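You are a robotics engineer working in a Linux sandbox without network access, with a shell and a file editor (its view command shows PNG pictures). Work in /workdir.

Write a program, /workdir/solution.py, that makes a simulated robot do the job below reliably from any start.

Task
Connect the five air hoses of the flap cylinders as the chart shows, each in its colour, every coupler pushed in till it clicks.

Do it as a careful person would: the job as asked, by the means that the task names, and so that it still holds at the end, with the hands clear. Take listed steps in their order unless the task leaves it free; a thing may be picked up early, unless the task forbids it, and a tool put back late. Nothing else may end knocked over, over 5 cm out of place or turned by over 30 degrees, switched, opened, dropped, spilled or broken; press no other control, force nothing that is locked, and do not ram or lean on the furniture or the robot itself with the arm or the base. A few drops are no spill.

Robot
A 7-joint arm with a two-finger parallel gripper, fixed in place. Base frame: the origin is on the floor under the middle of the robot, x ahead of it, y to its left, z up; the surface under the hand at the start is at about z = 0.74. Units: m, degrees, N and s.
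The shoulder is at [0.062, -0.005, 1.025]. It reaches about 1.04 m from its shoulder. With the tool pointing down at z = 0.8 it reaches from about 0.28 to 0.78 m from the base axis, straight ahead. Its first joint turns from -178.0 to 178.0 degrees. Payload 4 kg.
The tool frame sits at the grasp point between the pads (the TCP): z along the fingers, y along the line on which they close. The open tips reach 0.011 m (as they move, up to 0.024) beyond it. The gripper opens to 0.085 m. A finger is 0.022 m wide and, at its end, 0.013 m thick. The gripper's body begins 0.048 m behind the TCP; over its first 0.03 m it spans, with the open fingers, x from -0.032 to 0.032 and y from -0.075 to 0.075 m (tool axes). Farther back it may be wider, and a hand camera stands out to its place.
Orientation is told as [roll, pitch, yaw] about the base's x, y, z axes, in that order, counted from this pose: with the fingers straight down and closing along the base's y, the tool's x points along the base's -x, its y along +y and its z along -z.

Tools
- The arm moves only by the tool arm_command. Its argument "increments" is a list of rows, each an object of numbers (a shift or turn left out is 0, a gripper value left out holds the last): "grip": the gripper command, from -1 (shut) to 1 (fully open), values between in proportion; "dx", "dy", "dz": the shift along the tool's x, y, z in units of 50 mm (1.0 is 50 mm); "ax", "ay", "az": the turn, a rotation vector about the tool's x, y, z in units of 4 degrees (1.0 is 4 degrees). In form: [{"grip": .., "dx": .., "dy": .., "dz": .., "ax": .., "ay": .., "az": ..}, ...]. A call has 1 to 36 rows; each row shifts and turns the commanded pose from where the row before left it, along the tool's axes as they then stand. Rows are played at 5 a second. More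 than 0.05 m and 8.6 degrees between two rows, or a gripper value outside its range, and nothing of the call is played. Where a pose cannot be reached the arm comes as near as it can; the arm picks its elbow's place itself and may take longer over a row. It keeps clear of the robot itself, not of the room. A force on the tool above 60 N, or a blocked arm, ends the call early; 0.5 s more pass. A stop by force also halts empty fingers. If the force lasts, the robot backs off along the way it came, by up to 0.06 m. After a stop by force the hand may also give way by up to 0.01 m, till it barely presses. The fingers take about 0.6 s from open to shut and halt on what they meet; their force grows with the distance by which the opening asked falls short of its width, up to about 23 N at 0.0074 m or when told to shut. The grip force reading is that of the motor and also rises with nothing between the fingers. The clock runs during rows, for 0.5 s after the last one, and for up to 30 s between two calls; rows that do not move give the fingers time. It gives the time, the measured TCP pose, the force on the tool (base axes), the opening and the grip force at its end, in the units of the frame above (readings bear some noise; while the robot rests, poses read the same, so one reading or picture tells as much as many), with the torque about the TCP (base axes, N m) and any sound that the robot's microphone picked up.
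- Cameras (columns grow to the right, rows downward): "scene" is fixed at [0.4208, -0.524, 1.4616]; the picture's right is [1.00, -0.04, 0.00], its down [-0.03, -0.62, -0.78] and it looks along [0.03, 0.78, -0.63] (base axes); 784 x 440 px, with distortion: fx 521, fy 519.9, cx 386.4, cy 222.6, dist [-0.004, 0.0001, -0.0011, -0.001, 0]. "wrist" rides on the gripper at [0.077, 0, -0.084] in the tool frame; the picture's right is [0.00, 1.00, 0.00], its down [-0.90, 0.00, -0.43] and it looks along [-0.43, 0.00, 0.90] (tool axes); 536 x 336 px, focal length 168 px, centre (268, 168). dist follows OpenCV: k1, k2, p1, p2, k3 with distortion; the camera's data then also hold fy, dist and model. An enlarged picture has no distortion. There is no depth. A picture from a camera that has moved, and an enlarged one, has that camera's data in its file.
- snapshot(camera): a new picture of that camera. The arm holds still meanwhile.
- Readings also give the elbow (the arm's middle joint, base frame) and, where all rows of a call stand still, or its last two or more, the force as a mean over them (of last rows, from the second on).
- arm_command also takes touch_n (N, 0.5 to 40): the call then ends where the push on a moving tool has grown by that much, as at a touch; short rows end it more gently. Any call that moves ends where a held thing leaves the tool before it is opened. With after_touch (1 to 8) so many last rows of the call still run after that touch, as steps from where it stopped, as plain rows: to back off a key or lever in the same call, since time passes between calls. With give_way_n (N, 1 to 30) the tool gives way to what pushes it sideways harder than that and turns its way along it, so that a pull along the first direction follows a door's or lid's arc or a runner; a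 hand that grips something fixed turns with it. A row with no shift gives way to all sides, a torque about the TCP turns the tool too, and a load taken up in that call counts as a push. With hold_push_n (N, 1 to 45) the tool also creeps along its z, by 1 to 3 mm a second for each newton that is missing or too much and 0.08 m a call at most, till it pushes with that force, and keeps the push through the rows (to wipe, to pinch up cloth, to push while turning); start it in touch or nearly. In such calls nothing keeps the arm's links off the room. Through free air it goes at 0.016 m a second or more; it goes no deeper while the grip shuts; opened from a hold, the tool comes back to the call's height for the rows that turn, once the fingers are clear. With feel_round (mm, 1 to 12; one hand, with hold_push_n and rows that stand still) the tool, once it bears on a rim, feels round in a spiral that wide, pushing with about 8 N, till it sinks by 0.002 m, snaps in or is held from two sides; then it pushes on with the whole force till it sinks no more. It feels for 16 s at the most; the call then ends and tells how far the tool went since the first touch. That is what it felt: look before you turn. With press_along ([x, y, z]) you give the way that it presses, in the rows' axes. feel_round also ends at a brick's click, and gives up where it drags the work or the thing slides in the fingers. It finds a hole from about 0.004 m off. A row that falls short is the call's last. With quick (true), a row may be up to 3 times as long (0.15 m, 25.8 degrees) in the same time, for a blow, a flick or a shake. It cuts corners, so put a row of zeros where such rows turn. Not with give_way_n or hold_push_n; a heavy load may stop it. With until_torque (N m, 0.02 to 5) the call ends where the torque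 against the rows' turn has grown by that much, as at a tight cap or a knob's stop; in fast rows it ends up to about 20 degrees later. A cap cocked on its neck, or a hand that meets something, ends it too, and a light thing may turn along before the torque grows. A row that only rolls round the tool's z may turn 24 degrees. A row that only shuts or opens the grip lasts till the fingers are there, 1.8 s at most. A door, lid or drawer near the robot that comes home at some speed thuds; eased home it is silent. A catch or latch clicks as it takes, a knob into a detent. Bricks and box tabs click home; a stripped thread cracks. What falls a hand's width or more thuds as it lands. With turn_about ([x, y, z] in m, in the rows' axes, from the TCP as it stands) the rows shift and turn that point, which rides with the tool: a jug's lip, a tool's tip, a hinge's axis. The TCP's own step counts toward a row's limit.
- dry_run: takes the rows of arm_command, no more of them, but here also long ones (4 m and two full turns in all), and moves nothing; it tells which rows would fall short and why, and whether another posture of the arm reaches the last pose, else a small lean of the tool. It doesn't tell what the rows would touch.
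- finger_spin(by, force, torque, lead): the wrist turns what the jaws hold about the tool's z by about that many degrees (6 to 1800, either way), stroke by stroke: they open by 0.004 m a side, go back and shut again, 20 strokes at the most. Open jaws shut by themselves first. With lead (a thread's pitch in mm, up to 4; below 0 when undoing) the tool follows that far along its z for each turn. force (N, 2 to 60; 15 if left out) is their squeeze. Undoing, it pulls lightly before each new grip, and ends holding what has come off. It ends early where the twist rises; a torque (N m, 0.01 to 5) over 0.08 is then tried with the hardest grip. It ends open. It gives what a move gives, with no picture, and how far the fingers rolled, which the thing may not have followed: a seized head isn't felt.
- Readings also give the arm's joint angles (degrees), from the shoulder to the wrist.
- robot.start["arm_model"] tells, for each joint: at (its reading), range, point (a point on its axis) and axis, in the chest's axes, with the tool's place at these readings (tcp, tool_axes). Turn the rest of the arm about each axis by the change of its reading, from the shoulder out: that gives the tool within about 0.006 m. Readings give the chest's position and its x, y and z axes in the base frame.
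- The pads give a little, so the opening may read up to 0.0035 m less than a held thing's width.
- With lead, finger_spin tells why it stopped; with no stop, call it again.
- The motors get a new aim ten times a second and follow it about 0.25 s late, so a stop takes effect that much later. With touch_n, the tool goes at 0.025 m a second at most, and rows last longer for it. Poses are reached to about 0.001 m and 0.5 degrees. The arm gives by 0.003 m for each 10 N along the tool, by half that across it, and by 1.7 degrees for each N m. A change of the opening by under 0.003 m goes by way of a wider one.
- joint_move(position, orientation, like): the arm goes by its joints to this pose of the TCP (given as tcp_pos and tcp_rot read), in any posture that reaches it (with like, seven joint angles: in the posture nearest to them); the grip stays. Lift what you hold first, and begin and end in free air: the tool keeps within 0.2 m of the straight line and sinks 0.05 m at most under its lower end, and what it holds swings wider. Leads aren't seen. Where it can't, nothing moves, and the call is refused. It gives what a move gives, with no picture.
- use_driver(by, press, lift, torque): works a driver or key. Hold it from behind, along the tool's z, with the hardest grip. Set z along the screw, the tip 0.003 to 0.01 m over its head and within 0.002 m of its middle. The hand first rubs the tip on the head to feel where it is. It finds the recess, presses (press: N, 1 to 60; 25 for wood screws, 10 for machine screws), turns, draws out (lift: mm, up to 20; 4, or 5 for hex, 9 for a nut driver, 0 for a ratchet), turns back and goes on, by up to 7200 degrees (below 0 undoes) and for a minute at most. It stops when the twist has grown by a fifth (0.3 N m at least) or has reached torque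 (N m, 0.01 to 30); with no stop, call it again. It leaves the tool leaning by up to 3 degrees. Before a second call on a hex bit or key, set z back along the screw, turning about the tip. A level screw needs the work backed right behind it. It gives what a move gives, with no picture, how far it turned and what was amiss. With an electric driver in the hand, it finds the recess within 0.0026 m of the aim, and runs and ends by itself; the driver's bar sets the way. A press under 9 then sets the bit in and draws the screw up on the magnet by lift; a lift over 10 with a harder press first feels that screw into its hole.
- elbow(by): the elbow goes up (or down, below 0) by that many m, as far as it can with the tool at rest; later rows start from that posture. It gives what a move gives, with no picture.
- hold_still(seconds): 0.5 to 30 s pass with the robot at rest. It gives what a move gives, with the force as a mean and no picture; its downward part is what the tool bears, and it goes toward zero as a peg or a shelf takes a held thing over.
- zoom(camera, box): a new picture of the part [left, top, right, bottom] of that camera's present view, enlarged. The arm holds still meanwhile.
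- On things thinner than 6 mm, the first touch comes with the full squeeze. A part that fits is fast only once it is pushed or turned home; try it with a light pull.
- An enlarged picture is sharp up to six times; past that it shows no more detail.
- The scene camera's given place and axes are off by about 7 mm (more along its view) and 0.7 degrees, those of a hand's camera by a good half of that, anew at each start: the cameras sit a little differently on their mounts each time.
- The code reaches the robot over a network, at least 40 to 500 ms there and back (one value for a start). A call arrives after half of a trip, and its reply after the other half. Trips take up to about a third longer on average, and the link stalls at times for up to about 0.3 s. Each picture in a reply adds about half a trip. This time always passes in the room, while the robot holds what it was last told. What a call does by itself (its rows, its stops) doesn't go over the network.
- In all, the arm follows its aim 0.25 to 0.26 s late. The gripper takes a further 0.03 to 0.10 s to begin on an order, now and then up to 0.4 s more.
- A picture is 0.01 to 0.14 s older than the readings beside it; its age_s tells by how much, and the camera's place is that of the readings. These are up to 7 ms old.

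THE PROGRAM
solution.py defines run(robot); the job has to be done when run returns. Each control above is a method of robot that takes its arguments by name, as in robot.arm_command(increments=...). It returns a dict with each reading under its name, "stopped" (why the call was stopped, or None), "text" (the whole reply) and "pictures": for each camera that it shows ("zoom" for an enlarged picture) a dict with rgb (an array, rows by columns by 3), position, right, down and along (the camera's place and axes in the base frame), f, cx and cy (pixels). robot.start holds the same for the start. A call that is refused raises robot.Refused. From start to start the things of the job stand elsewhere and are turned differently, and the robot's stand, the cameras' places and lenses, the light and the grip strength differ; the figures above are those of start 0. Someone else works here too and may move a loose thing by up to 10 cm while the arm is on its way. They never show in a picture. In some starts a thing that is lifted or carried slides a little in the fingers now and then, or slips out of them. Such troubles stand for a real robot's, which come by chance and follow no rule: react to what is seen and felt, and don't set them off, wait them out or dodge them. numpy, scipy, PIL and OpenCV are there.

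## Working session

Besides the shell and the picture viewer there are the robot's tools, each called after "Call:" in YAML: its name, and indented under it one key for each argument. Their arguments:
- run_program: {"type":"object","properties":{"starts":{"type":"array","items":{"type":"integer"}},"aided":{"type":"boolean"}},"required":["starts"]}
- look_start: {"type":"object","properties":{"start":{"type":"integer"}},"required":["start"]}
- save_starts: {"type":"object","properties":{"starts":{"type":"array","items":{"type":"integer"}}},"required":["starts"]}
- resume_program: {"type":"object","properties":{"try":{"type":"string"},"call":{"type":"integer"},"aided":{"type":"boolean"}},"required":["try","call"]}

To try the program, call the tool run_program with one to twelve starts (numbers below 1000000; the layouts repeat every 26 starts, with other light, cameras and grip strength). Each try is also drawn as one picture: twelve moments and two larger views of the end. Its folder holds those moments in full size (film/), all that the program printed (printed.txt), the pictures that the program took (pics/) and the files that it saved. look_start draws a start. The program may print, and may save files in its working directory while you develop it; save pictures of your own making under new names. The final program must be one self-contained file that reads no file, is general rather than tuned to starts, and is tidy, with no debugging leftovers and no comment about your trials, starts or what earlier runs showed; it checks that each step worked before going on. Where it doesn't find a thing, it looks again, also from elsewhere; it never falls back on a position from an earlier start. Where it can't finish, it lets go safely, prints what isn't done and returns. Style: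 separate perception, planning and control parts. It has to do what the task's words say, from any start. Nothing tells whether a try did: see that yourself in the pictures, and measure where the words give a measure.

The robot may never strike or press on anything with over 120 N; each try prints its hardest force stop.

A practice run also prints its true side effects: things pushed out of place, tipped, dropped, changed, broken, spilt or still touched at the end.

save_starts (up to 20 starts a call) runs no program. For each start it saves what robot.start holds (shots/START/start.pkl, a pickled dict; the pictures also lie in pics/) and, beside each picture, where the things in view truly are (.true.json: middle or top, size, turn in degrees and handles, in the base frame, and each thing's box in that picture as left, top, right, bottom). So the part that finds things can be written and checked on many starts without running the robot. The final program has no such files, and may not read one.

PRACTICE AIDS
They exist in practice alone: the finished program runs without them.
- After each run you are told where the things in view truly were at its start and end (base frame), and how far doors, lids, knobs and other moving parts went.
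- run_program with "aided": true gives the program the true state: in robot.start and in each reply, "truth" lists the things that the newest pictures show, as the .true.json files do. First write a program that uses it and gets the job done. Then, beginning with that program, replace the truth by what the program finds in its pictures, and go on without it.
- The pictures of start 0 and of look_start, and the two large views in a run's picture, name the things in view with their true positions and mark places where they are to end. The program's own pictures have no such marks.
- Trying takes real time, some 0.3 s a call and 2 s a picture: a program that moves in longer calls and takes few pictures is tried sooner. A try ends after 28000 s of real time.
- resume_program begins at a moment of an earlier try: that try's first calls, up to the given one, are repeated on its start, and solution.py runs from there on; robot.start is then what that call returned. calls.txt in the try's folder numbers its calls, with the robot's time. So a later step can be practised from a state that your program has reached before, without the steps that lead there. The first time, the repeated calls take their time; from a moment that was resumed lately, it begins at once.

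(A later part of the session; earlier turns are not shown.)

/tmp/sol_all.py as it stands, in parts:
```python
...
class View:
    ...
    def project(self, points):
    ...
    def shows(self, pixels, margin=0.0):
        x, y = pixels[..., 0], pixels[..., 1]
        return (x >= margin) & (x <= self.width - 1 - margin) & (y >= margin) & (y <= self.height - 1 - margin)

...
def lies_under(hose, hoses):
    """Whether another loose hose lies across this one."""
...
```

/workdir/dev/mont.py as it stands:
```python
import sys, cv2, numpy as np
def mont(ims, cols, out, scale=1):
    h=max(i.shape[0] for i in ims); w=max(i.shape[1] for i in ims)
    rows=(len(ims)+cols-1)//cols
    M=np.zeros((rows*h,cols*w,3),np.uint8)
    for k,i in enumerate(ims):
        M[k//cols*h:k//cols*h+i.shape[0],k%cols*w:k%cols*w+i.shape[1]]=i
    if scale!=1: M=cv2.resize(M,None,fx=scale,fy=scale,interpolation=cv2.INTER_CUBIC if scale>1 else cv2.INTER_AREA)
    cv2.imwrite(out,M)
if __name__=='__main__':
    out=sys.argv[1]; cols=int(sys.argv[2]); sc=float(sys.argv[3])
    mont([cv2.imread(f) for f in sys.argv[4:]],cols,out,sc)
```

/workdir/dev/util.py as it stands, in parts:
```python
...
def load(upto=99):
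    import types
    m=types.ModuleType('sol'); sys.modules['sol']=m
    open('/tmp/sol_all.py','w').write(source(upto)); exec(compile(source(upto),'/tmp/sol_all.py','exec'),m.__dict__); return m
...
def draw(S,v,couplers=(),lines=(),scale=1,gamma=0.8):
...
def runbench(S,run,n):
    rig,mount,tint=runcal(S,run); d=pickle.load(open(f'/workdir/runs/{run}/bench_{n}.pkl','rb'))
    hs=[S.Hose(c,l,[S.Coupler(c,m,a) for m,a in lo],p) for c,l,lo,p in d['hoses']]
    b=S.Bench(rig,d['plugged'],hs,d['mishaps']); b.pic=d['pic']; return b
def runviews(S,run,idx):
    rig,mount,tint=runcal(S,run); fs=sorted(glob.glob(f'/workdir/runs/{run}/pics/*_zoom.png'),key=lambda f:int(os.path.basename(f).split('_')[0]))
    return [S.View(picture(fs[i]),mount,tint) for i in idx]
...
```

View /tmp/a.png

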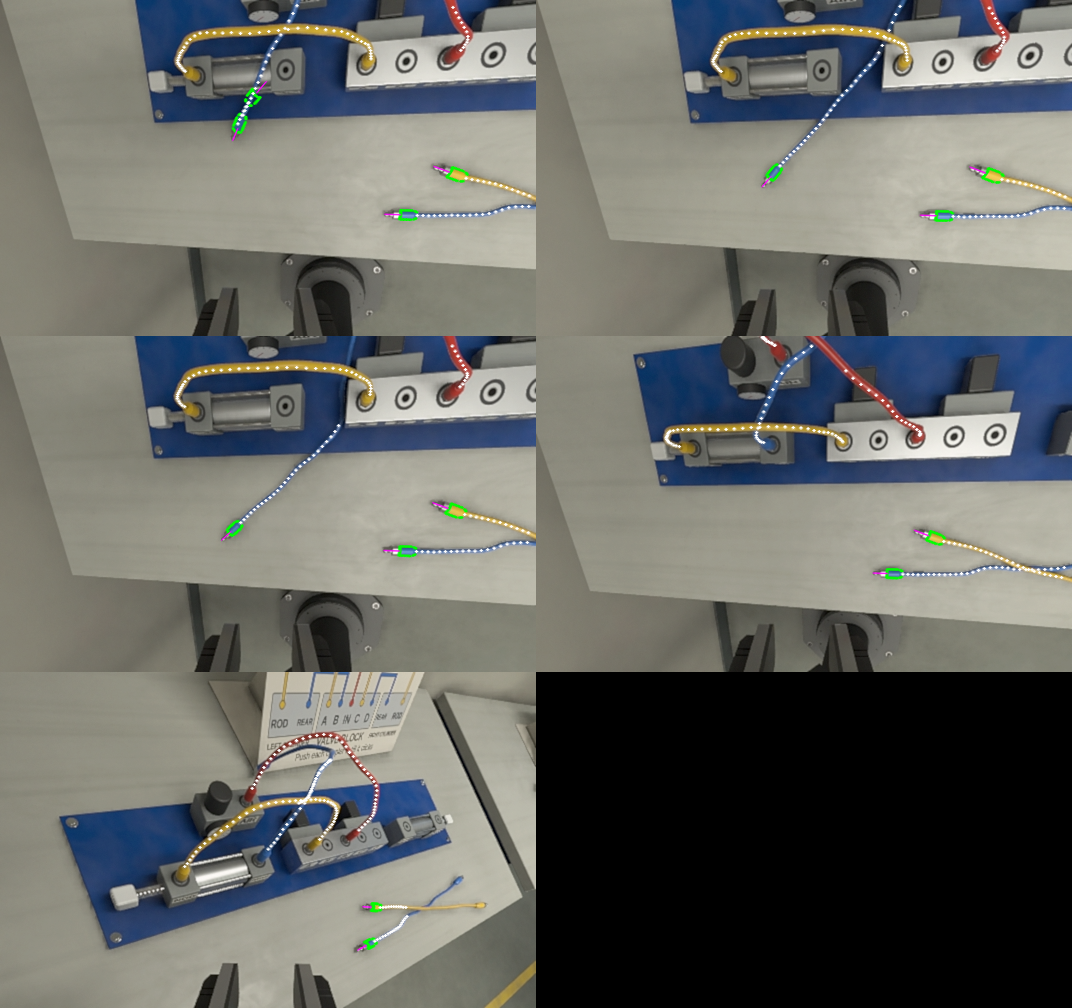

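```bash
cd /workdir; ls runs/014_start18 | grep bench | sed 's/bench_//;s/.pkl//' | sort -n | head -6 | tr '\n' ' '; cd dev;  python - <<'E'
from util import *
S=load(); run='014_start18'; ims=[]
for n in sorted(int(f.split('_')[-1][:-4]) for f in glob.glob(f'../runs/{run}/bench_*'))[:4]:
    b=runbench(S,run,n)
    v=runviews(S,run,[b.pic-1])[0]
    ims.append(draw(S,v))
    print(n,[(h.colour,len(h.line),S.lies_under(h,b.hoses)) for h in b.hoses])
mont(ims,2,'/tmp/a.png')
for f in sorted(glob.glob('../runs/014_*/log.txt')):
    run=f.split('/')[2]; ns=sorted(int(f.split('_')[-1][:-4]) for f in glob.glob(f'../runs/{run}/bench_*'))
    if ns: b=runbench(S,run,ns[0]); print(run,[(h.colour,len(h.line),S.lies_under(h,b.hoses)) for h in b.hoses if len(h.line)>30])
E
```

```text
25 52 82 112 144 173 25 [('red', 43, True), ('blue', 43, False), ('blue', 19, False), ('yellow', 43, False), ('yellow', 12, False)]
52 [('red', 43, True), ('blue', 43, False), ('blue', 19, False), ('yellow', 43, False), ('yellow', 12, False)]
82 [('red', 43, False), ('blue', 10, False), ('blue', 13, False), ('blue', 43, False), ('yellow', 43, False), ('yellow', 43, False)]
112 [('red', 12, False), ('red', 3, False), ('blue', 19, False), ('blue', 35, True), ('blue', 27, True), ('yellow', 43, False), ('yellow', 12, False)]
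014_start0 [('red', 43, False), ('blue', 43, False), ('yellow', 43, False)]
014_start1 [('red', 43, False), ('blue', 43, True), ('yellow', 43, False)]
014_start12 [('red', 43, False), ('blue', 43, False), ('yellow', 43, False)]
014_start13 [('red', 43, False), ('blue', 43, False), ('blue', 32, False), ('yellow', 43, True)]
014_start18 [('red', 43, True), ('blue', 43, False), ('yellow', 43, False)]
014_start21 [('red', 43, False), ('blue', 43, False), ('yellow', 43, True)]
014_start23 [('red', 43, False), ('blue', 43, False), ('yellow', 43, False)]
014_start24 [('red', 43, False), ('blue', 43, False), ('yellow', 43, False)]
014_start4 [('red', 43, False), ('blue', 43, False), ('yellow', 43, False)]
014_start8 [('red', 43, False), ('blue', 43, False), ('yellow', 43, False)]
014_start9 [('red', 43, False), ('blue', 43, True), ('yellow', 43, False)]
```

View /tmp/a.png

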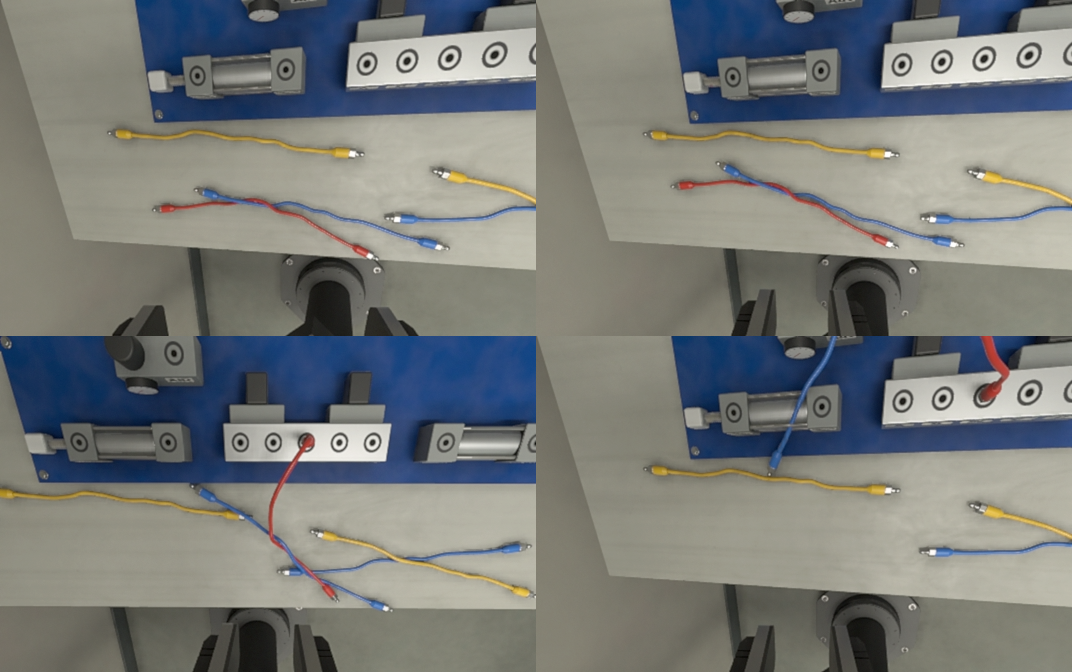

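```bash
cd /workdir/dev;  python - <<'E'
from util import *
S=load(); run='014_start18'; ims=[]; np.set_printoptions(precision=3,suppress=True,linewidth=200)
for n,k in ((25,2),(82,3)):
    b=runbench(S,run,n); red=b.hoses[0]
    blue=[h for h in b.hoses if h.colour=='blue' and len(h.line)==43][0]
    g=red.line[:,None]-blue.line; d=np.linalg.norm(g[...,:2],axis=-1)
    i,j=np.unravel_index(d.argmin(),d.shape)
    print([(a,round(1000*d[a].min()),round(1000*g[a,d[a].argmin(),2],1)) for a in range(len(d)) if d[a].min()<0.012])
    for v in runviews(S,run,range(b.pic-3,b.pic)):
        x,y=v.project(red.line[i]).astype(int); im=cv2.copyMakeBorder(draw(S,v),60,60,60,60,0)
        ims.append(cv2.resize(im[max(y,0):y+120,max(x,0):x+120],(360,360),interpolation=cv2.INTER_CUBIC) if v.shows(np.array([x,y])) else np.zeros((360,360,3),np.uint8))
mont(ims,3,'/tmp/a.png')
E
```

```text
[(17, 11, np.float64(4.5)), (18, 9, np.float64(4.1)), (19, 5, np.float64(2.6)), (20, 2, np.float64(1.2)), (21, 1, np.float64(-1.0)), (22, 2, np.float64(-3.1)), (23, 2, np.float64(-4.1)), (24, 1, np.float64(-4.4)), (25, 2, np.float64(-4.7)), (26, 4, np.float64(-5.0)), (27, 6, np.float64(-5.3)), (28, 9, np.float64(-4.9)), (29, 11, np.float64(-4.5))]
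[(37, 7, np.float64(9.4)), (38, 3, np.float64(9.1)), (39, 5, np.float64(8.7)), (40, 11, np.float64(8.4))]
```

View /tmp/a.png

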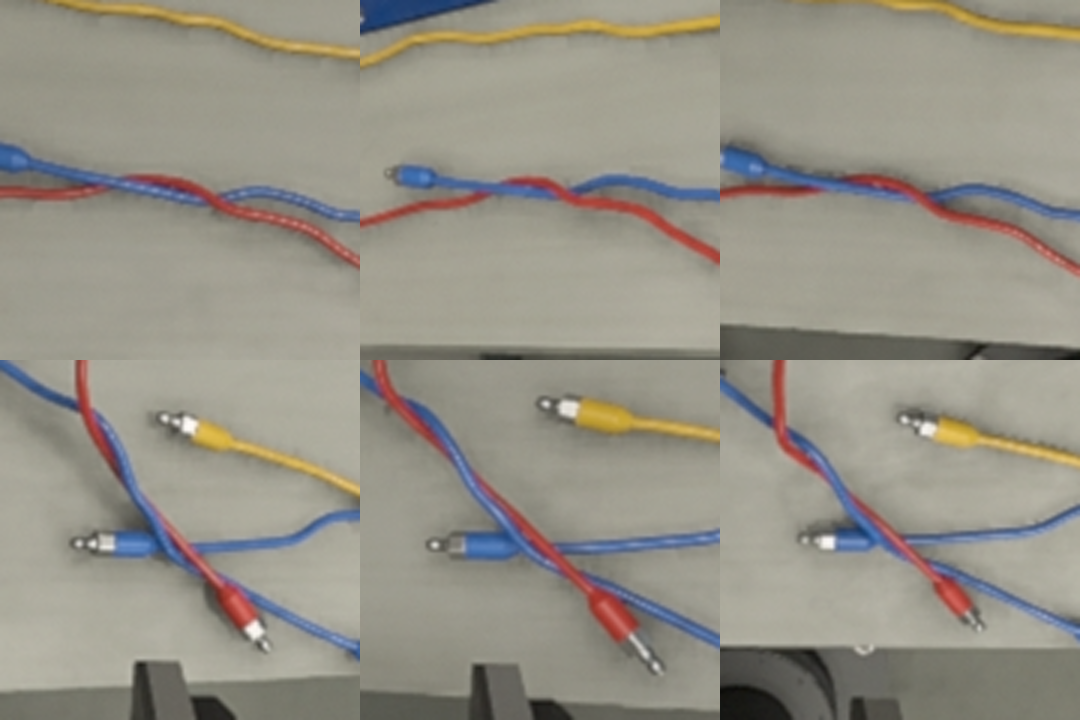

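```bash
cd /workdir; wc -l dev/src/*.py; cat dev/build.sh; cat dev/src/10_base.py dev/src/20_view.py
```

```text
  275 dev/src/10_base.py
  297 dev/src/20_view.py
  309 dev/src/30_coupler.py
  118 dev/src/40_room.py
   73 dev/src/45_joints.py
  104 dev/src/50_path.py
  383 dev/src/55_grasp.py
  130 dev/src/60_arm.py
   80 dev/src/65_scout.py
  161 dev/src/70_hand.py
   59 dev/src/80_job.py
 1989 total
#!/bin/bash
cd /workdir
if [ "$1" = clean ]; then cat dev/src/*.py > solution.py; else cat dev/src/*.py dev/tail.py > solution.py; fi
python3 -m py_compile solution.py && wc -l solution.py
"""Connects the five air hoses of the flap cylinders as the chart shows.

The file has four parts: the shapes of the things, perception, planning and control.
Lengths are in metres, angles in degrees and forces in newtons.
"""
from collections import Counter
from dataclasses import astuple, dataclass, field, replace
from functools import cached_property, lru_cache
from itertools import combinations, product

import cv2
import numpy as np
from scipy import ndimage
from scipy.optimize import least_squares
from scipy.spatial.transform import Rotation

# ======================================================================================
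# Shapes of the things
# ======================================================================================

# The rig's own frame has its origin in the mouth of the port IN; u runs to the right along
# the row of ports, v away from the robot and z up.
PORTS = {
    "left ROD": (-0.305, 0.0), "left REAR": (-0.185, 0.0),
    "A": (-0.088, 0.0), "B": (-0.044, 0.0), "IN": (0.0, 0.0), "C": (0.044, 0.0), "D": (0.088, 0.0),
    "right REAR": (0.185, 0.0), "right ROD": (0.305, 0.0),
    "AIR": (-0.165, 0.095),
}
RING_INNER, RING_OUTER = 0.0084, 0.012
BENCH_Z, PLATE_Z = -0.0495, -0.0435
NOMINAL_BENCH_HEIGHT = 0.74
BENCH_FRONT = -0.255     # the bench reaches at least this far toward the robot
PLATE = (-0.405, 0.405, -0.055, 0.125)
CHART_FOOT, CHART_LEAN = 0.15, 0.36

# Solid parts as (u from, u to, v from, v to, top).
RIG_PARTS = [
    (*PLATE, PLATE_Z),
    (-0.110, 0.110, -0.021, 0.021, 0.0),       # valve block
    (-0.102, 0.102, 0.021, 0.076, 0.0),        # its solenoids
    (-0.325, -0.165, -0.020, 0.020, 0.0),      # cylinders
    (0.165, 0.325, -0.020, 0.020, 0.0),
    (-0.390, -0.325, -0.013, 0.013, -0.008),   # their rods
    (0.325, 0.390, -0.013, 0.013, -0.008),
    (-0.245, -0.144, 0.072, 0.118, 0.0),       # regulator
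    (-0.236, -0.198, 0.077, 0.113, 0.030),     # its knob
    (-0.234, -0.196, 0.058, 0.072, 0.008),     # its gauge
]
RIG_BOXES = np.array([[(u0, v0, -1.0), (u1, v1, top)] for u0, u1, v0, v1, top in RIG_PARTS])

# A coupler along its axis, counted from its middle toward its tip.
TIP, NUT_FACE, SLEEVE_FRONT, SLEEVE_BACK, CONE_BACK = 0.0235, 0.0105, 0.0015, -0.0175, -0.0235
SLEEVE_RADIUS, CONE_RADIUS, HOSE_RADIUS = 0.007, 0.0039, 0.003
TAPER, NIPPLE_RADIUS, TIP_RADIUS = 0.021, 0.0035, 0.0022
SEATED_HEIGHT = 0.0118
HOSE_LENGTH = 0.338
COLOURS = ("red", "blue", "yellow")

# The hand in the tool frame.
TOOL_DOWN = np.diag([-1.0, 1.0, -1.0])
CAMERA_PLACE = np.array([0.0768, 0.0, -0.0841])
CAMERA_AXES = np.array([[0.0, 1.0, 0.0], [-0.9025, 0.0, -0.4307], [-0.4307, 0.0, 0.9025]]).T
FULL_OPENING = 0.0854
PAD_HALF_WIDTH, PAD_END = 0.011, 0.0238
WRIST_BEHIND_TCP = 0.3095

SHOULDER = np.array([0.06, 0.0, 1.025])
UPPER_ARM, FOREARM = 0.421, 0.314
ARM_STIFFNESS = 1400.0
SAFE_HEIGHT = 1.04       # at which the TCP passes over plugged hoses and the chart

UP = np.array([0.0, 0.0, 1.0])


# ======================================================================================
# Geometry
# ======================================================================================

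def unit(v):
    v = np.asarray(v, float)
    return v / np.maximum(np.linalg.norm(v, axis=-1, keepdims=True), 1e-12)


def turn(rotation_vector):
    """The matrix of a rotation vector in degrees."""
    return Rotation.from_rotvec(rotation_vector, degrees=True).as_matrix()


def level(azimuth):
    return np.array([np.cos(np.radians(azimuth)), np.sin(np.radians(azimuth)), 0.0])


def azimuth_of(v):
    return float(np.degrees(np.arctan2(v[1], v[0])))


def angle_between(a, b):
    return float(np.degrees(np.arccos(np.clip(unit(a) @ unit(b), -1.0, 1.0))))


def wrapped(angle):
    return (angle + 180.0) % 360.0 - 180.0


def ramp(x, zero, one):
    """Rises from 0 where x is at the first value to 1 where it is at the second."""
    return np.clip((x - zero) / (one - zero), 0.0, 1.0)


def dot(a, b):
    return np.sum(a * b, axis=-1)


def distance(a, b):
    return np.linalg.norm(np.subtract(a, b), axis=-1)


def box_distance(points, boxes):
    """The distance of points from the nearest of boxes (low corner, high corner); below zero inside."""
    flat, boxes = np.float32(points.reshape(-1, 3).T.copy()), np.float32(boxes)[..., None]
    x, y, z = (np.maximum(boxes[:, 0, k] - flat[k], flat[k] - boxes[:, 1, k]) for k in range(3))
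    outside = np.sqrt(np.maximum(x, 0) ** 2 + np.maximum(y, 0) ** 2 + np.maximum(z, 0) ** 2)
    return (outside + np.minimum(np.maximum(np.maximum(x, y), z), 0)).min(axis=0).reshape(points.shape[:-1])


def turn_onto(a, b):
    """The least rotation that takes direction a to direction b."""
    return turn(unit(np.cross(a, b)) * angle_between(a, b))


def across(axis):
    """Two unit vectors at right angles to an axis (or to each of an array of axes)."""
    axis = np.asarray(axis, float)
    helper = np.where(np.abs(axis[..., 2:]) < 0.9, UP, np.array([1.0, 0.0, 0.0]))
    first = unit(np.cross(axis, helper))
    return first, np.cross(axis, first)


def spread_directions(count):
    """Unit vectors spread evenly over the sphere."""
    k = np.arange(count) + 0.5
    z, phi = 1 - 2 * k / count, np.pi * (1 + 5 ** 0.5) * k
    return np.column_stack([np.sqrt(1 - z * z) * np.cos(phi), np.sqrt(1 - z * z) * np.sin(phi), z])


@dataclass
class Pose:
    """A pose of the tool: the place of the TCP and the tool's axes as columns."""
    place: np.ndarray
    axes: np.ndarray

    @classmethod
    def read(cls, reply):
        rotation = Rotation.from_euler("xyz", reply["tcp_rot"], degrees=True).as_matrix()
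        return cls(np.array(reply["tcp_pos"], float), rotation @ TOOL_DOWN)

    @classmethod
    def compose(cls, place, yaw, swing):
        """The tool turned by yaw about the vertical, then swung by a level rotation vector."""
        return cls(np.asarray(place, float), turn(swing) @ turn(yaw * UP) @ TOOL_DOWN)

    def yaw_and_swing(self):
        fingers = self.axes[:, 2]
        swing = unit(np.cross(-UP, fingers)) * angle_between(-UP, fingers)
        return azimuth_of(-(turn(-swing) @ self.axes[:, 0])), swing

    def shifted(self, shift):
        return Pose(self.place + shift, self.axes)

    def to_base(self, points):
        return self.place + np.asarray(points) @ self.axes.T

    def to_tool(self, points):
        return (np.asarray(points) - self.place) @ self.axes

    def turned(self, yaw):
        return Pose(self.place, turn(yaw * UP) @ self.axes)

    def wrist(self):
        return self.place - WRIST_BEHIND_TCP * self.axes[:, 2]


@dataclass
class Rig:
    """Where the plate with the ports stands, and each port's measured offset from the drawing."""
    origin: np.ndarray
    yaw: float
    offsets: dict = field(default_factory=dict)

    def __post_init__(self):
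        self.axes = turn(self.yaw * UP)
        self.right, self.back = self.axes[:, 0], self.axes[:, 1]

    def to_base(self, points):
        return self.origin + np.asarray(points, float) @ self.axes.T

    def to_rig(self, points):
        return (np.asarray(points) - self.origin) @ self.axes

    def port(self, name):
        return self.to_base([*PORTS[name], 0.0]) + self.offsets.get(name, 0.0)

    def seated(self, name, colour):
        """A coupler as it sits in a port."""
        return Coupler(colour, self.port(name) + SEATED_HEIGHT * UP, -UP)

    def clearance(self, points):
        """The distance of points from the bench and the rig; below zero inside them."""
        local = self.to_rig(points)
        return np.minimum(box_distance(local, RIG_BOXES), local[..., 2] - BENCH_Z)

    def chart_clearance(self, points):
        """The distance of points from the strip behind the plate in which the chart stands."""
        local = self.to_rig(points)
        height = local[..., 2] - BENCH_Z
        return np.maximum(CHART_FOOT + CHART_LEAN * height - local[..., 1], height - 0.27)


@dataclass(eq=False)
class Coupler:
    """A coupler by its middle and the direction in which its tip points."""
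    colour: str
    middle: np.ndarray
    axis: np.ndarray

    def at(self, along):
        return self.middle + np.multiply.outer(along, self.axis)

    def in_base(self, pose):
        return Coupler(self.colour, pose.to_base(self.middle), pose.axes @ self.axis)

    def in_tool(self, pose):
        return Coupler(self.colour, pose.to_tool(self.middle), self.axis @ pose.axes)


@dataclass(eq=False)
class Hose:
    """What is seen of a hose: its line, its loose couplers and the ports that it is plugged into."""
    colour: str
    line: np.ndarray
    loose: list
    ports: list

    @property
    def whole(self):
        return len(self.loose) + len(self.ports) == 2


@dataclass(frozen=True)
class Link:
    """A line of the chart."""
    colour: str
    ports: tuple

    def __str__(self):
        return f"{self.colour} hose from {self.ports[0]} to {self.ports[1]}"

    @property
    def middle(self):
        """Where it is along the row of ports."""
        return (PORTS[self.ports[0]][0] + PORTS[self.ports[1]][0]) / 2


@dataclass
class Bench:
    """What is known: the rig, the colour of the coupler in each port, the hoses, and where grasps failed."""
    rig: Rig
    plugged: dict = field(default_factory=dict)
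    hoses: list = field(default_factory=list)
    mishaps: list = field(default_factory=list)

    def done_ends(self, link):
        return [port for port in link.ports if port in self.plugged]


# ======================================================================================
# Perception: pictures
# ======================================================================================

@dataclass
class Tint:
    """How a camera shows grey, and the hue in which it shows the blue plate."""
    white: np.ndarray
    plate_hue: float = 0.14


class View:
    """A picture with its camera; mount is that camera's error (shift, then rotation vector)."""

    def __init__(self, picture, mount=None, tint=None):
        self.picture = picture
        self.rgb = np.asarray(picture["rgb"], np.float32)
        self.grey = self.rgb.mean(axis=2)
        self.height, self.width = self.grey.shape
        self.tint = tint or Tint(white_of(self.rgb))
        self.focal = np.array([picture["f"], picture.get("fy", picture["f"])], float)
        self.centre = np.array([picture["cx"], picture["cy"]], float) - 0.5
        self.distortion = picture.get("dist")
        left, _, right = np.linalg.svd(np.column_stack([picture[k] for k in ("right", "down", "along")]))
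        self.given = np.array(picture["position"], float), left @ right
        self.remount(np.zeros(6) if mount is None else mount)

    def remount(self, mount):
        place, axes = self.given
        self.place, self.axes = place + axes @ mount[:3], axes @ turn(mount[3:])

    def tool(self):
        """The tool's pose when a picture of the wrist camera was taken."""
        place, axes = self.given
        tool_axes = axes @ CAMERA_AXES.T
        return Pose(place - tool_axes @ CAMERA_PLACE, tool_axes)

    def depth(self, points):
        return (points - self.place) @ self.axes[:, 2]

    def project(self, points):
        local = (np.asarray(points) - self.place) @ self.axes
        flat = local[..., :2] / np.maximum(local[..., 2:], 1e-3)
        if self.distortion is not None:
            k1, k2, p1, p2, k3 = self.distortion
            x, y = np.clip(flat[..., 0], -1.5, 1.5), np.clip(flat[..., 1], -1.5, 1.5)
            r2 = x * x + y * y
            gain = 1 + r2 * (k1 + r2 * (k2 + r2 * k3))
            flat = np.stack([x * gain + 2 * p1 * x * y + p2 * (r2 + 2 * x * x),
                             y * gain + p1 * (r2 + 2 * y * y) + 2 * p2 * x * y], axis=-1)
        return flat * self.focal + self.centre

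    def rays(self, pixels):
        flat = (np.asarray(pixels, float) - self.centre) / self.focal
        return unit(np.concatenate([flat, np.ones_like(flat[..., :1])], axis=-1) @ self.axes.T)

    def shows(self, pixels, margin=0.0):
        x, y = pixels[..., 0], pixels[..., 1]
        return (x >= margin) & (x <= self.width - 1 - margin) & (y >= margin) & (y <= self.height - 1 - margin)

    def pixel_size(self, points):
        return self.depth(points) / self.focal[0]

    @cached_property
    def light(self):
        """The red, green and blue light, as shares of that of a grey surface."""
        return np.moveaxis(cv2.GaussianBlur((self.rgb / np.float32(self.tint.white)) ** 2.2, (0, 0), 0.6), -1, 0)

    @cached_property
    def blue_hue(self):
        red, green, blue = self.light
        return (green - red) / np.maximum(blue - red, 1e-3)

    @cached_property
    def colours(self):
        """For each colour of hose, how surely each pixel has it (0 to 1)."""
        red, green, blue = self.light
        warm_hue = (green - blue) / np.maximum(red - blue, 1e-3)
        greener = cv2.medianBlur(self.blue_hue, 3) - self.tint.plate_hue
        maps = {
            "red": ramp((red - green) / (red + 0.02), 0.3, 0.6) * ramp(np.abs(warm_hue), 0.3, 0.15),
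            "yellow": ramp((red - blue) / (red + 0.03), 0.3, 0.6) * ramp(np.abs(warm_hue - 0.62), 0.35, 0.25),
            "blue": ramp((blue - red) / (blue + 0.04), 0.3, 0.6) * ramp(greener, 0.02, 0.045) * ramp(greener, 0.3, 0.2),
        }
        return {colour: values.astype(np.float32) for colour, values in maps.items()}

    @cached_property
    def hose_maps(self):
        """For each colour, maps that peak along its hoses and along the hoses that may cover them."""
        soft = {colour: cv2.GaussianBlur(values, (0, 0), 1.6) for colour, values in self.colours.items()}
        return {colour: (soft[colour], sum(soft.values()) - soft[colour]) for colour in soft}

    @cached_property
    def smooth(self):
        return cv2.GaussianBlur(self.rgb, (0, 0), 0.8)

    def colour_at(self, colour, points):
        """How surely the points show the colour, and whether they are in the picture."""
        pixels = self.project(points)
        return sample(self.colours[colour], pixels), self.shows(pixels) & (self.depth(points) > 0.03)


def sample(image, pixels, interpolation=cv2.INTER_LINEAR):
    """The image's values at fractional pixels; outside it, those of its border."""
    shape = pixels.shape[:-1]
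    flat = np.clip(pixels.reshape(-1, 2), -1e4, 1e4).astype(np.float32)
    padded = np.resize(flat, (len(flat) // 256 + 1, 256, 2))
    values = cv2.remap(image, padded, None, interpolation, borderMode=cv2.BORDER_REPLICATE)
    return values.reshape(-1, *image.shape[2:])[:len(flat)].reshape(*shape, *image.shape[2:])


def white_of(rgb):
    """The colour of the grey surfaces in a picture."""
    pixels = rgb.reshape(-1, 3)
    bright = pixels.mean(axis=1)
    grey = (np.ptp(pixels, axis=1) < 0.35 * bright) & (bright > 0.6 * np.percentile(bright, 90)) & (bright < 240)
    return np.median(pixels[grey] if grey.sum() > 100 else pixels, axis=0).clip(1.0)


def plane_grid(origin, first, second, steps_first, steps_second):
    """Points of a plane, as rows along second by columns along first."""
    return origin + steps_first[None, :, None] * first + steps_second[:, None, None] * second


# ======================================================================================
# Perception: the rig
# ======================================================================================

def find_plate(views, bench_height):
    """The rig's rough pose from its dark blue plate, or None."""
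    cell = 0.005
    steps = np.arange(-1.1, 1.1, cell)
    grid = plane_grid((bench_height + PLATE_Z - BENCH_Z) * UP, level(0), level(90), steps, steps)
    votes = np.zeros(grid.shape[:2], np.float32)
    for view in views:
        red, green, blue = np.moveaxis(view.rgb / view.tint.white, -1, 0)
        plate = ((blue > 2.2 * red + 0.04) & (blue > 1.6 * green)).astype(np.float32)
        pixels = view.project(grid)
        votes = np.maximum(votes, sample(plate, pixels) * view.shows(pixels))
    half = np.arange(-0.46, 0.461, cell)
    x, y = np.meshgrid(half, half)
    middle = (PLATE[2] + PLATE[3]) / 2

    def match(yaw):
        u, v = x * level(yaw)[0] + y * level(yaw)[1], y * level(yaw)[0] - x * level(yaw)[1]
        beyond = np.maximum(np.abs(u) - PLATE[1], np.abs(v) - (PLATE[3] - middle))
        kernel = np.where(beyond < 0, 1.0, np.where(beyond < 0.03, -0.7, 0.0)) * (beyond > -0.03)
        score = cv2.filter2D(votes, -1, kernel.astype(np.float32)) / kernel.clip(0).sum()
        row, column = np.unravel_index(score.argmax(), score.shape)
        return score.max(), yaw, grid[row, column]

    rough = max(map(match, np.arange(0, 180, 4.0)), key=lambda m: m[0])
    score, yaw, centre = max(map(match, rough[1] + np.arange(-3, 3.1, 0.5)), key=lambda m: m[0])
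    if score < 0.25:
        return None
    if level(yaw + 90) @ centre < 0:
        yaw += 180
    return Rig(centre - middle * level(yaw + 90) - PLATE_Z * UP, wrapped(yaw))


def ring_scores(view, guess, reach, cell):
    """How well a port's dark ring fits at each level shift from the guess, as rows of y by columns of x."""
    rim = 0.015
    steps = np.arange(-int(rim / cell), int(rim / cell) + 1) * cell
    radius = np.hypot(*np.meshgrid(steps, steps))
    ring = np.clip((RING_OUTER - radius) / cell + 0.5, 0, 1) * np.clip((radius - RING_INNER) / cell + 0.5, 0, 1)
    used = (radius < rim) & (radius > 0.006)
    wide = np.arange(-int((rim + reach) / cell), int((rim + reach) / cell) + 1) * cell
    patch = sample(view.grey, view.project(plane_grid(guess, level(0), level(90), wide, wide)))
    score = cv2.matchTemplate(patch, (1 - ring).astype(np.float32), cv2.TM_CCOEFF_NORMED,
                              mask=used.astype(np.float32))
    return np.where(np.abs(score) <= 1.0, score, 0.0)


def find_ring(view, guess, reach):
    """The pixel of the port's dark ring that lies within reach of the guess, or None."""
    cell = 0.0004
    if not view.shows(view.project(guess + 0.015 * np.array([level(a) for a in range(0, 360, 45)]))).all():
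        return None
    score = ring_scores(view, guess, reach, cell)
    row, column = np.unravel_index(score.argmax(), score.shape)
    if score.max() < 0.7 or not (0 < row < len(score) - 1 and 0 < column < len(score) - 1):
        return None

    def peak(before, at, after):
        return 0.5 * (before - after) / (before - 2 * at + after)

    found = np.array([column + peak(*score[row, column - 1:column + 2]),
                      row + peak(*score[row - 1:row + 2, column])]) - (len(score) - 1) / 2
    return view.project(guess + np.append(found * cell, 0.0))


def centred_on_ports(views, rig):
    """The rig shifted and turned to where the most rings lie near its ports."""
    cell = 0.001

    def match(yaw):
        trial = Rig(rig.origin, yaw)
        votes = sum(ndimage.maximum_filter((ring_scores(view, trial.port(name), 0.07, cell) - 0.6).clip(0), 11)
                    for view in views for name in PORTS if view.shows(view.project(trial.port(name)), -60))
        votes = ndimage.gaussian_filter(votes, 3.0)
        shift = np.array(np.unravel_index(votes.argmax(), votes.shape))[::-1] - (len(votes) - 1) / 2
        return votes.max(), Rig(rig.origin + np.append(shift * cell, 0.0), yaw)

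    return max(map(match, rig.yaw + np.array([-3.0, -1.5, 0.0, 1.5, 3.0])), key=lambda m: m[0])[1]


def measure_rig(views, rig):
    """Fits the ports and the wrist camera's mount to pictures of the ports from several sides.

    Gives the rig, the mount and the number of sightings that agree with the fit.
    """
    names, mount, agreeing = list(PORTS), np.zeros(6), 0
    rig = centred_on_ports(views, rig)
    for reach, slack in ((0.016, 1e-5), (0.008, 1e-4), (0.003, 4e-4)):
        sightings = [(view, name, pixel) for view in views for name in names
                     if (pixel := find_ring(view, rig.port(name), reach)) is not None]
        if len(sightings) < 8:
            return rig, mount, 0

        def unpack(x):
            return Rig(x[6:9], x[9], dict(zip(names, slack * x[10:].reshape(-1, 3))))

        def misfit(x):
            for view in views:
                view.remount(x[:6])
            trial = unpack(x)
            errors = [(view.project(trial.port(name)) - pixel) / 0.25 for view, name, pixel in sightings]
            return np.concatenate([*errors, x[:3] / 0.006, x[3:6] / 0.6, x[10:]])

        start = np.concatenate([mount, rig.origin, [rig.yaw], np.zeros(3 * len(names))])
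        scale = np.concatenate([[1e-3] * 3, [0.1] * 3, [1e-3] * 3, [0.1], np.ones(3 * len(names))])
        fit = least_squares(misfit, start, x_scale=scale, loss="soft_l1")
        errors = np.linalg.norm(misfit(fit.x)[:2 * len(sightings)].reshape(-1, 2), axis=1)
        rig, mount, agreeing = unpack(fit.x), fit.x[:6], int((errors < 3.0).sum())
    return rig, mount, agreeing


def measure_tint(views):
    """The tint that the pictures of the plate have in common."""
    white = np.median([view.tint.white for view in views], axis=0)
    hues = []
    for view in views:
        view = View(view.picture, tint=Tint(white))
        red, _, blue = view.light
        hues.append(view.blue_hue[blue > 4 * red + 0.15])
    return Tint(white, float(np.median(np.concatenate(hues))))


# ======================================================================================
# Perception: the chart
# ======================================================================================

def farthest_along(region, start):
    """The cell of a winding region that is farthest, going within it, from a cell."""
    reached = np.zeros(region.shape, np.uint8)
    reached[tuple(start)] = 1
    front = reached.copy()
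    while (grown := cv2.dilate(reached, np.ones((3, 3))) & region & (1 - reached)).any():
        front, reached = grown, reached | grown
    cells = np.argwhere(front)
    return cells[len(cells) // 2]


def chart_lines(view, rig):
    """The coloured lines on the chart: for each its colour and its two ends in the base frame."""
    face = plane_grid(rig.to_base([0.0, CHART_FOOT, BENCH_Z]), rig.right, unit(UP + CHART_LEAN * rig.back),
                      np.arange(-0.45, 0.55, 0.001), np.arange(0.03, 0.36, 0.001))
    pixels = view.project(face)
    red, _, blue = view.light
    inks = {**view.colours, "blue": ramp((blue - red) / (blue + 0.04), 0.35, 0.65)}
    lines = []
    for colour, ink in inks.items():
        mask = (sample(ink, pixels) > 0.4) & view.shows(pixels)
        regions, count = ndimage.label(ndimage.distance_transform_edt(~mask) < 9)
        for region in (np.uint8(regions == k) for k in range(1, count + 1)):
            if (mask & region).sum() > 200:
                first = farthest_along(region, np.argwhere(region)[0])
                lines.append((colour, np.array([face[tuple(first)], face[tuple(farthest_along(region, first))]])))
    return lines


def links_of(lines, rig):
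    """The five links that the chart's lines stand for, or None.

    Nine of their ends lie close together in a row, in the order of the ports; the regulator's lies above them.
    """
    for five in combinations(lines, len(PORTS) // 2):
        u, _, z = rig.to_rig(np.vstack([ends for _, ends in five])).T
        *row, top = np.argsort(z)
        above_row = z - np.polyval(np.polyfit(u[row], z[row], 1), u)
        if np.abs(above_row[row]).max() < 0.012 and above_row[top] > 0.05 and np.diff(np.sort(u[row])).max() < 0.08:
            names = dict(zip([*sorted(row, key=lambda end: u[end]), top], PORTS))
            return [Link(colour, tuple(sorted((names[2 * k], names[2 * k + 1]), key=list(PORTS).index)))
                    for k, (colour, _) in enumerate(five)]
    return None
```

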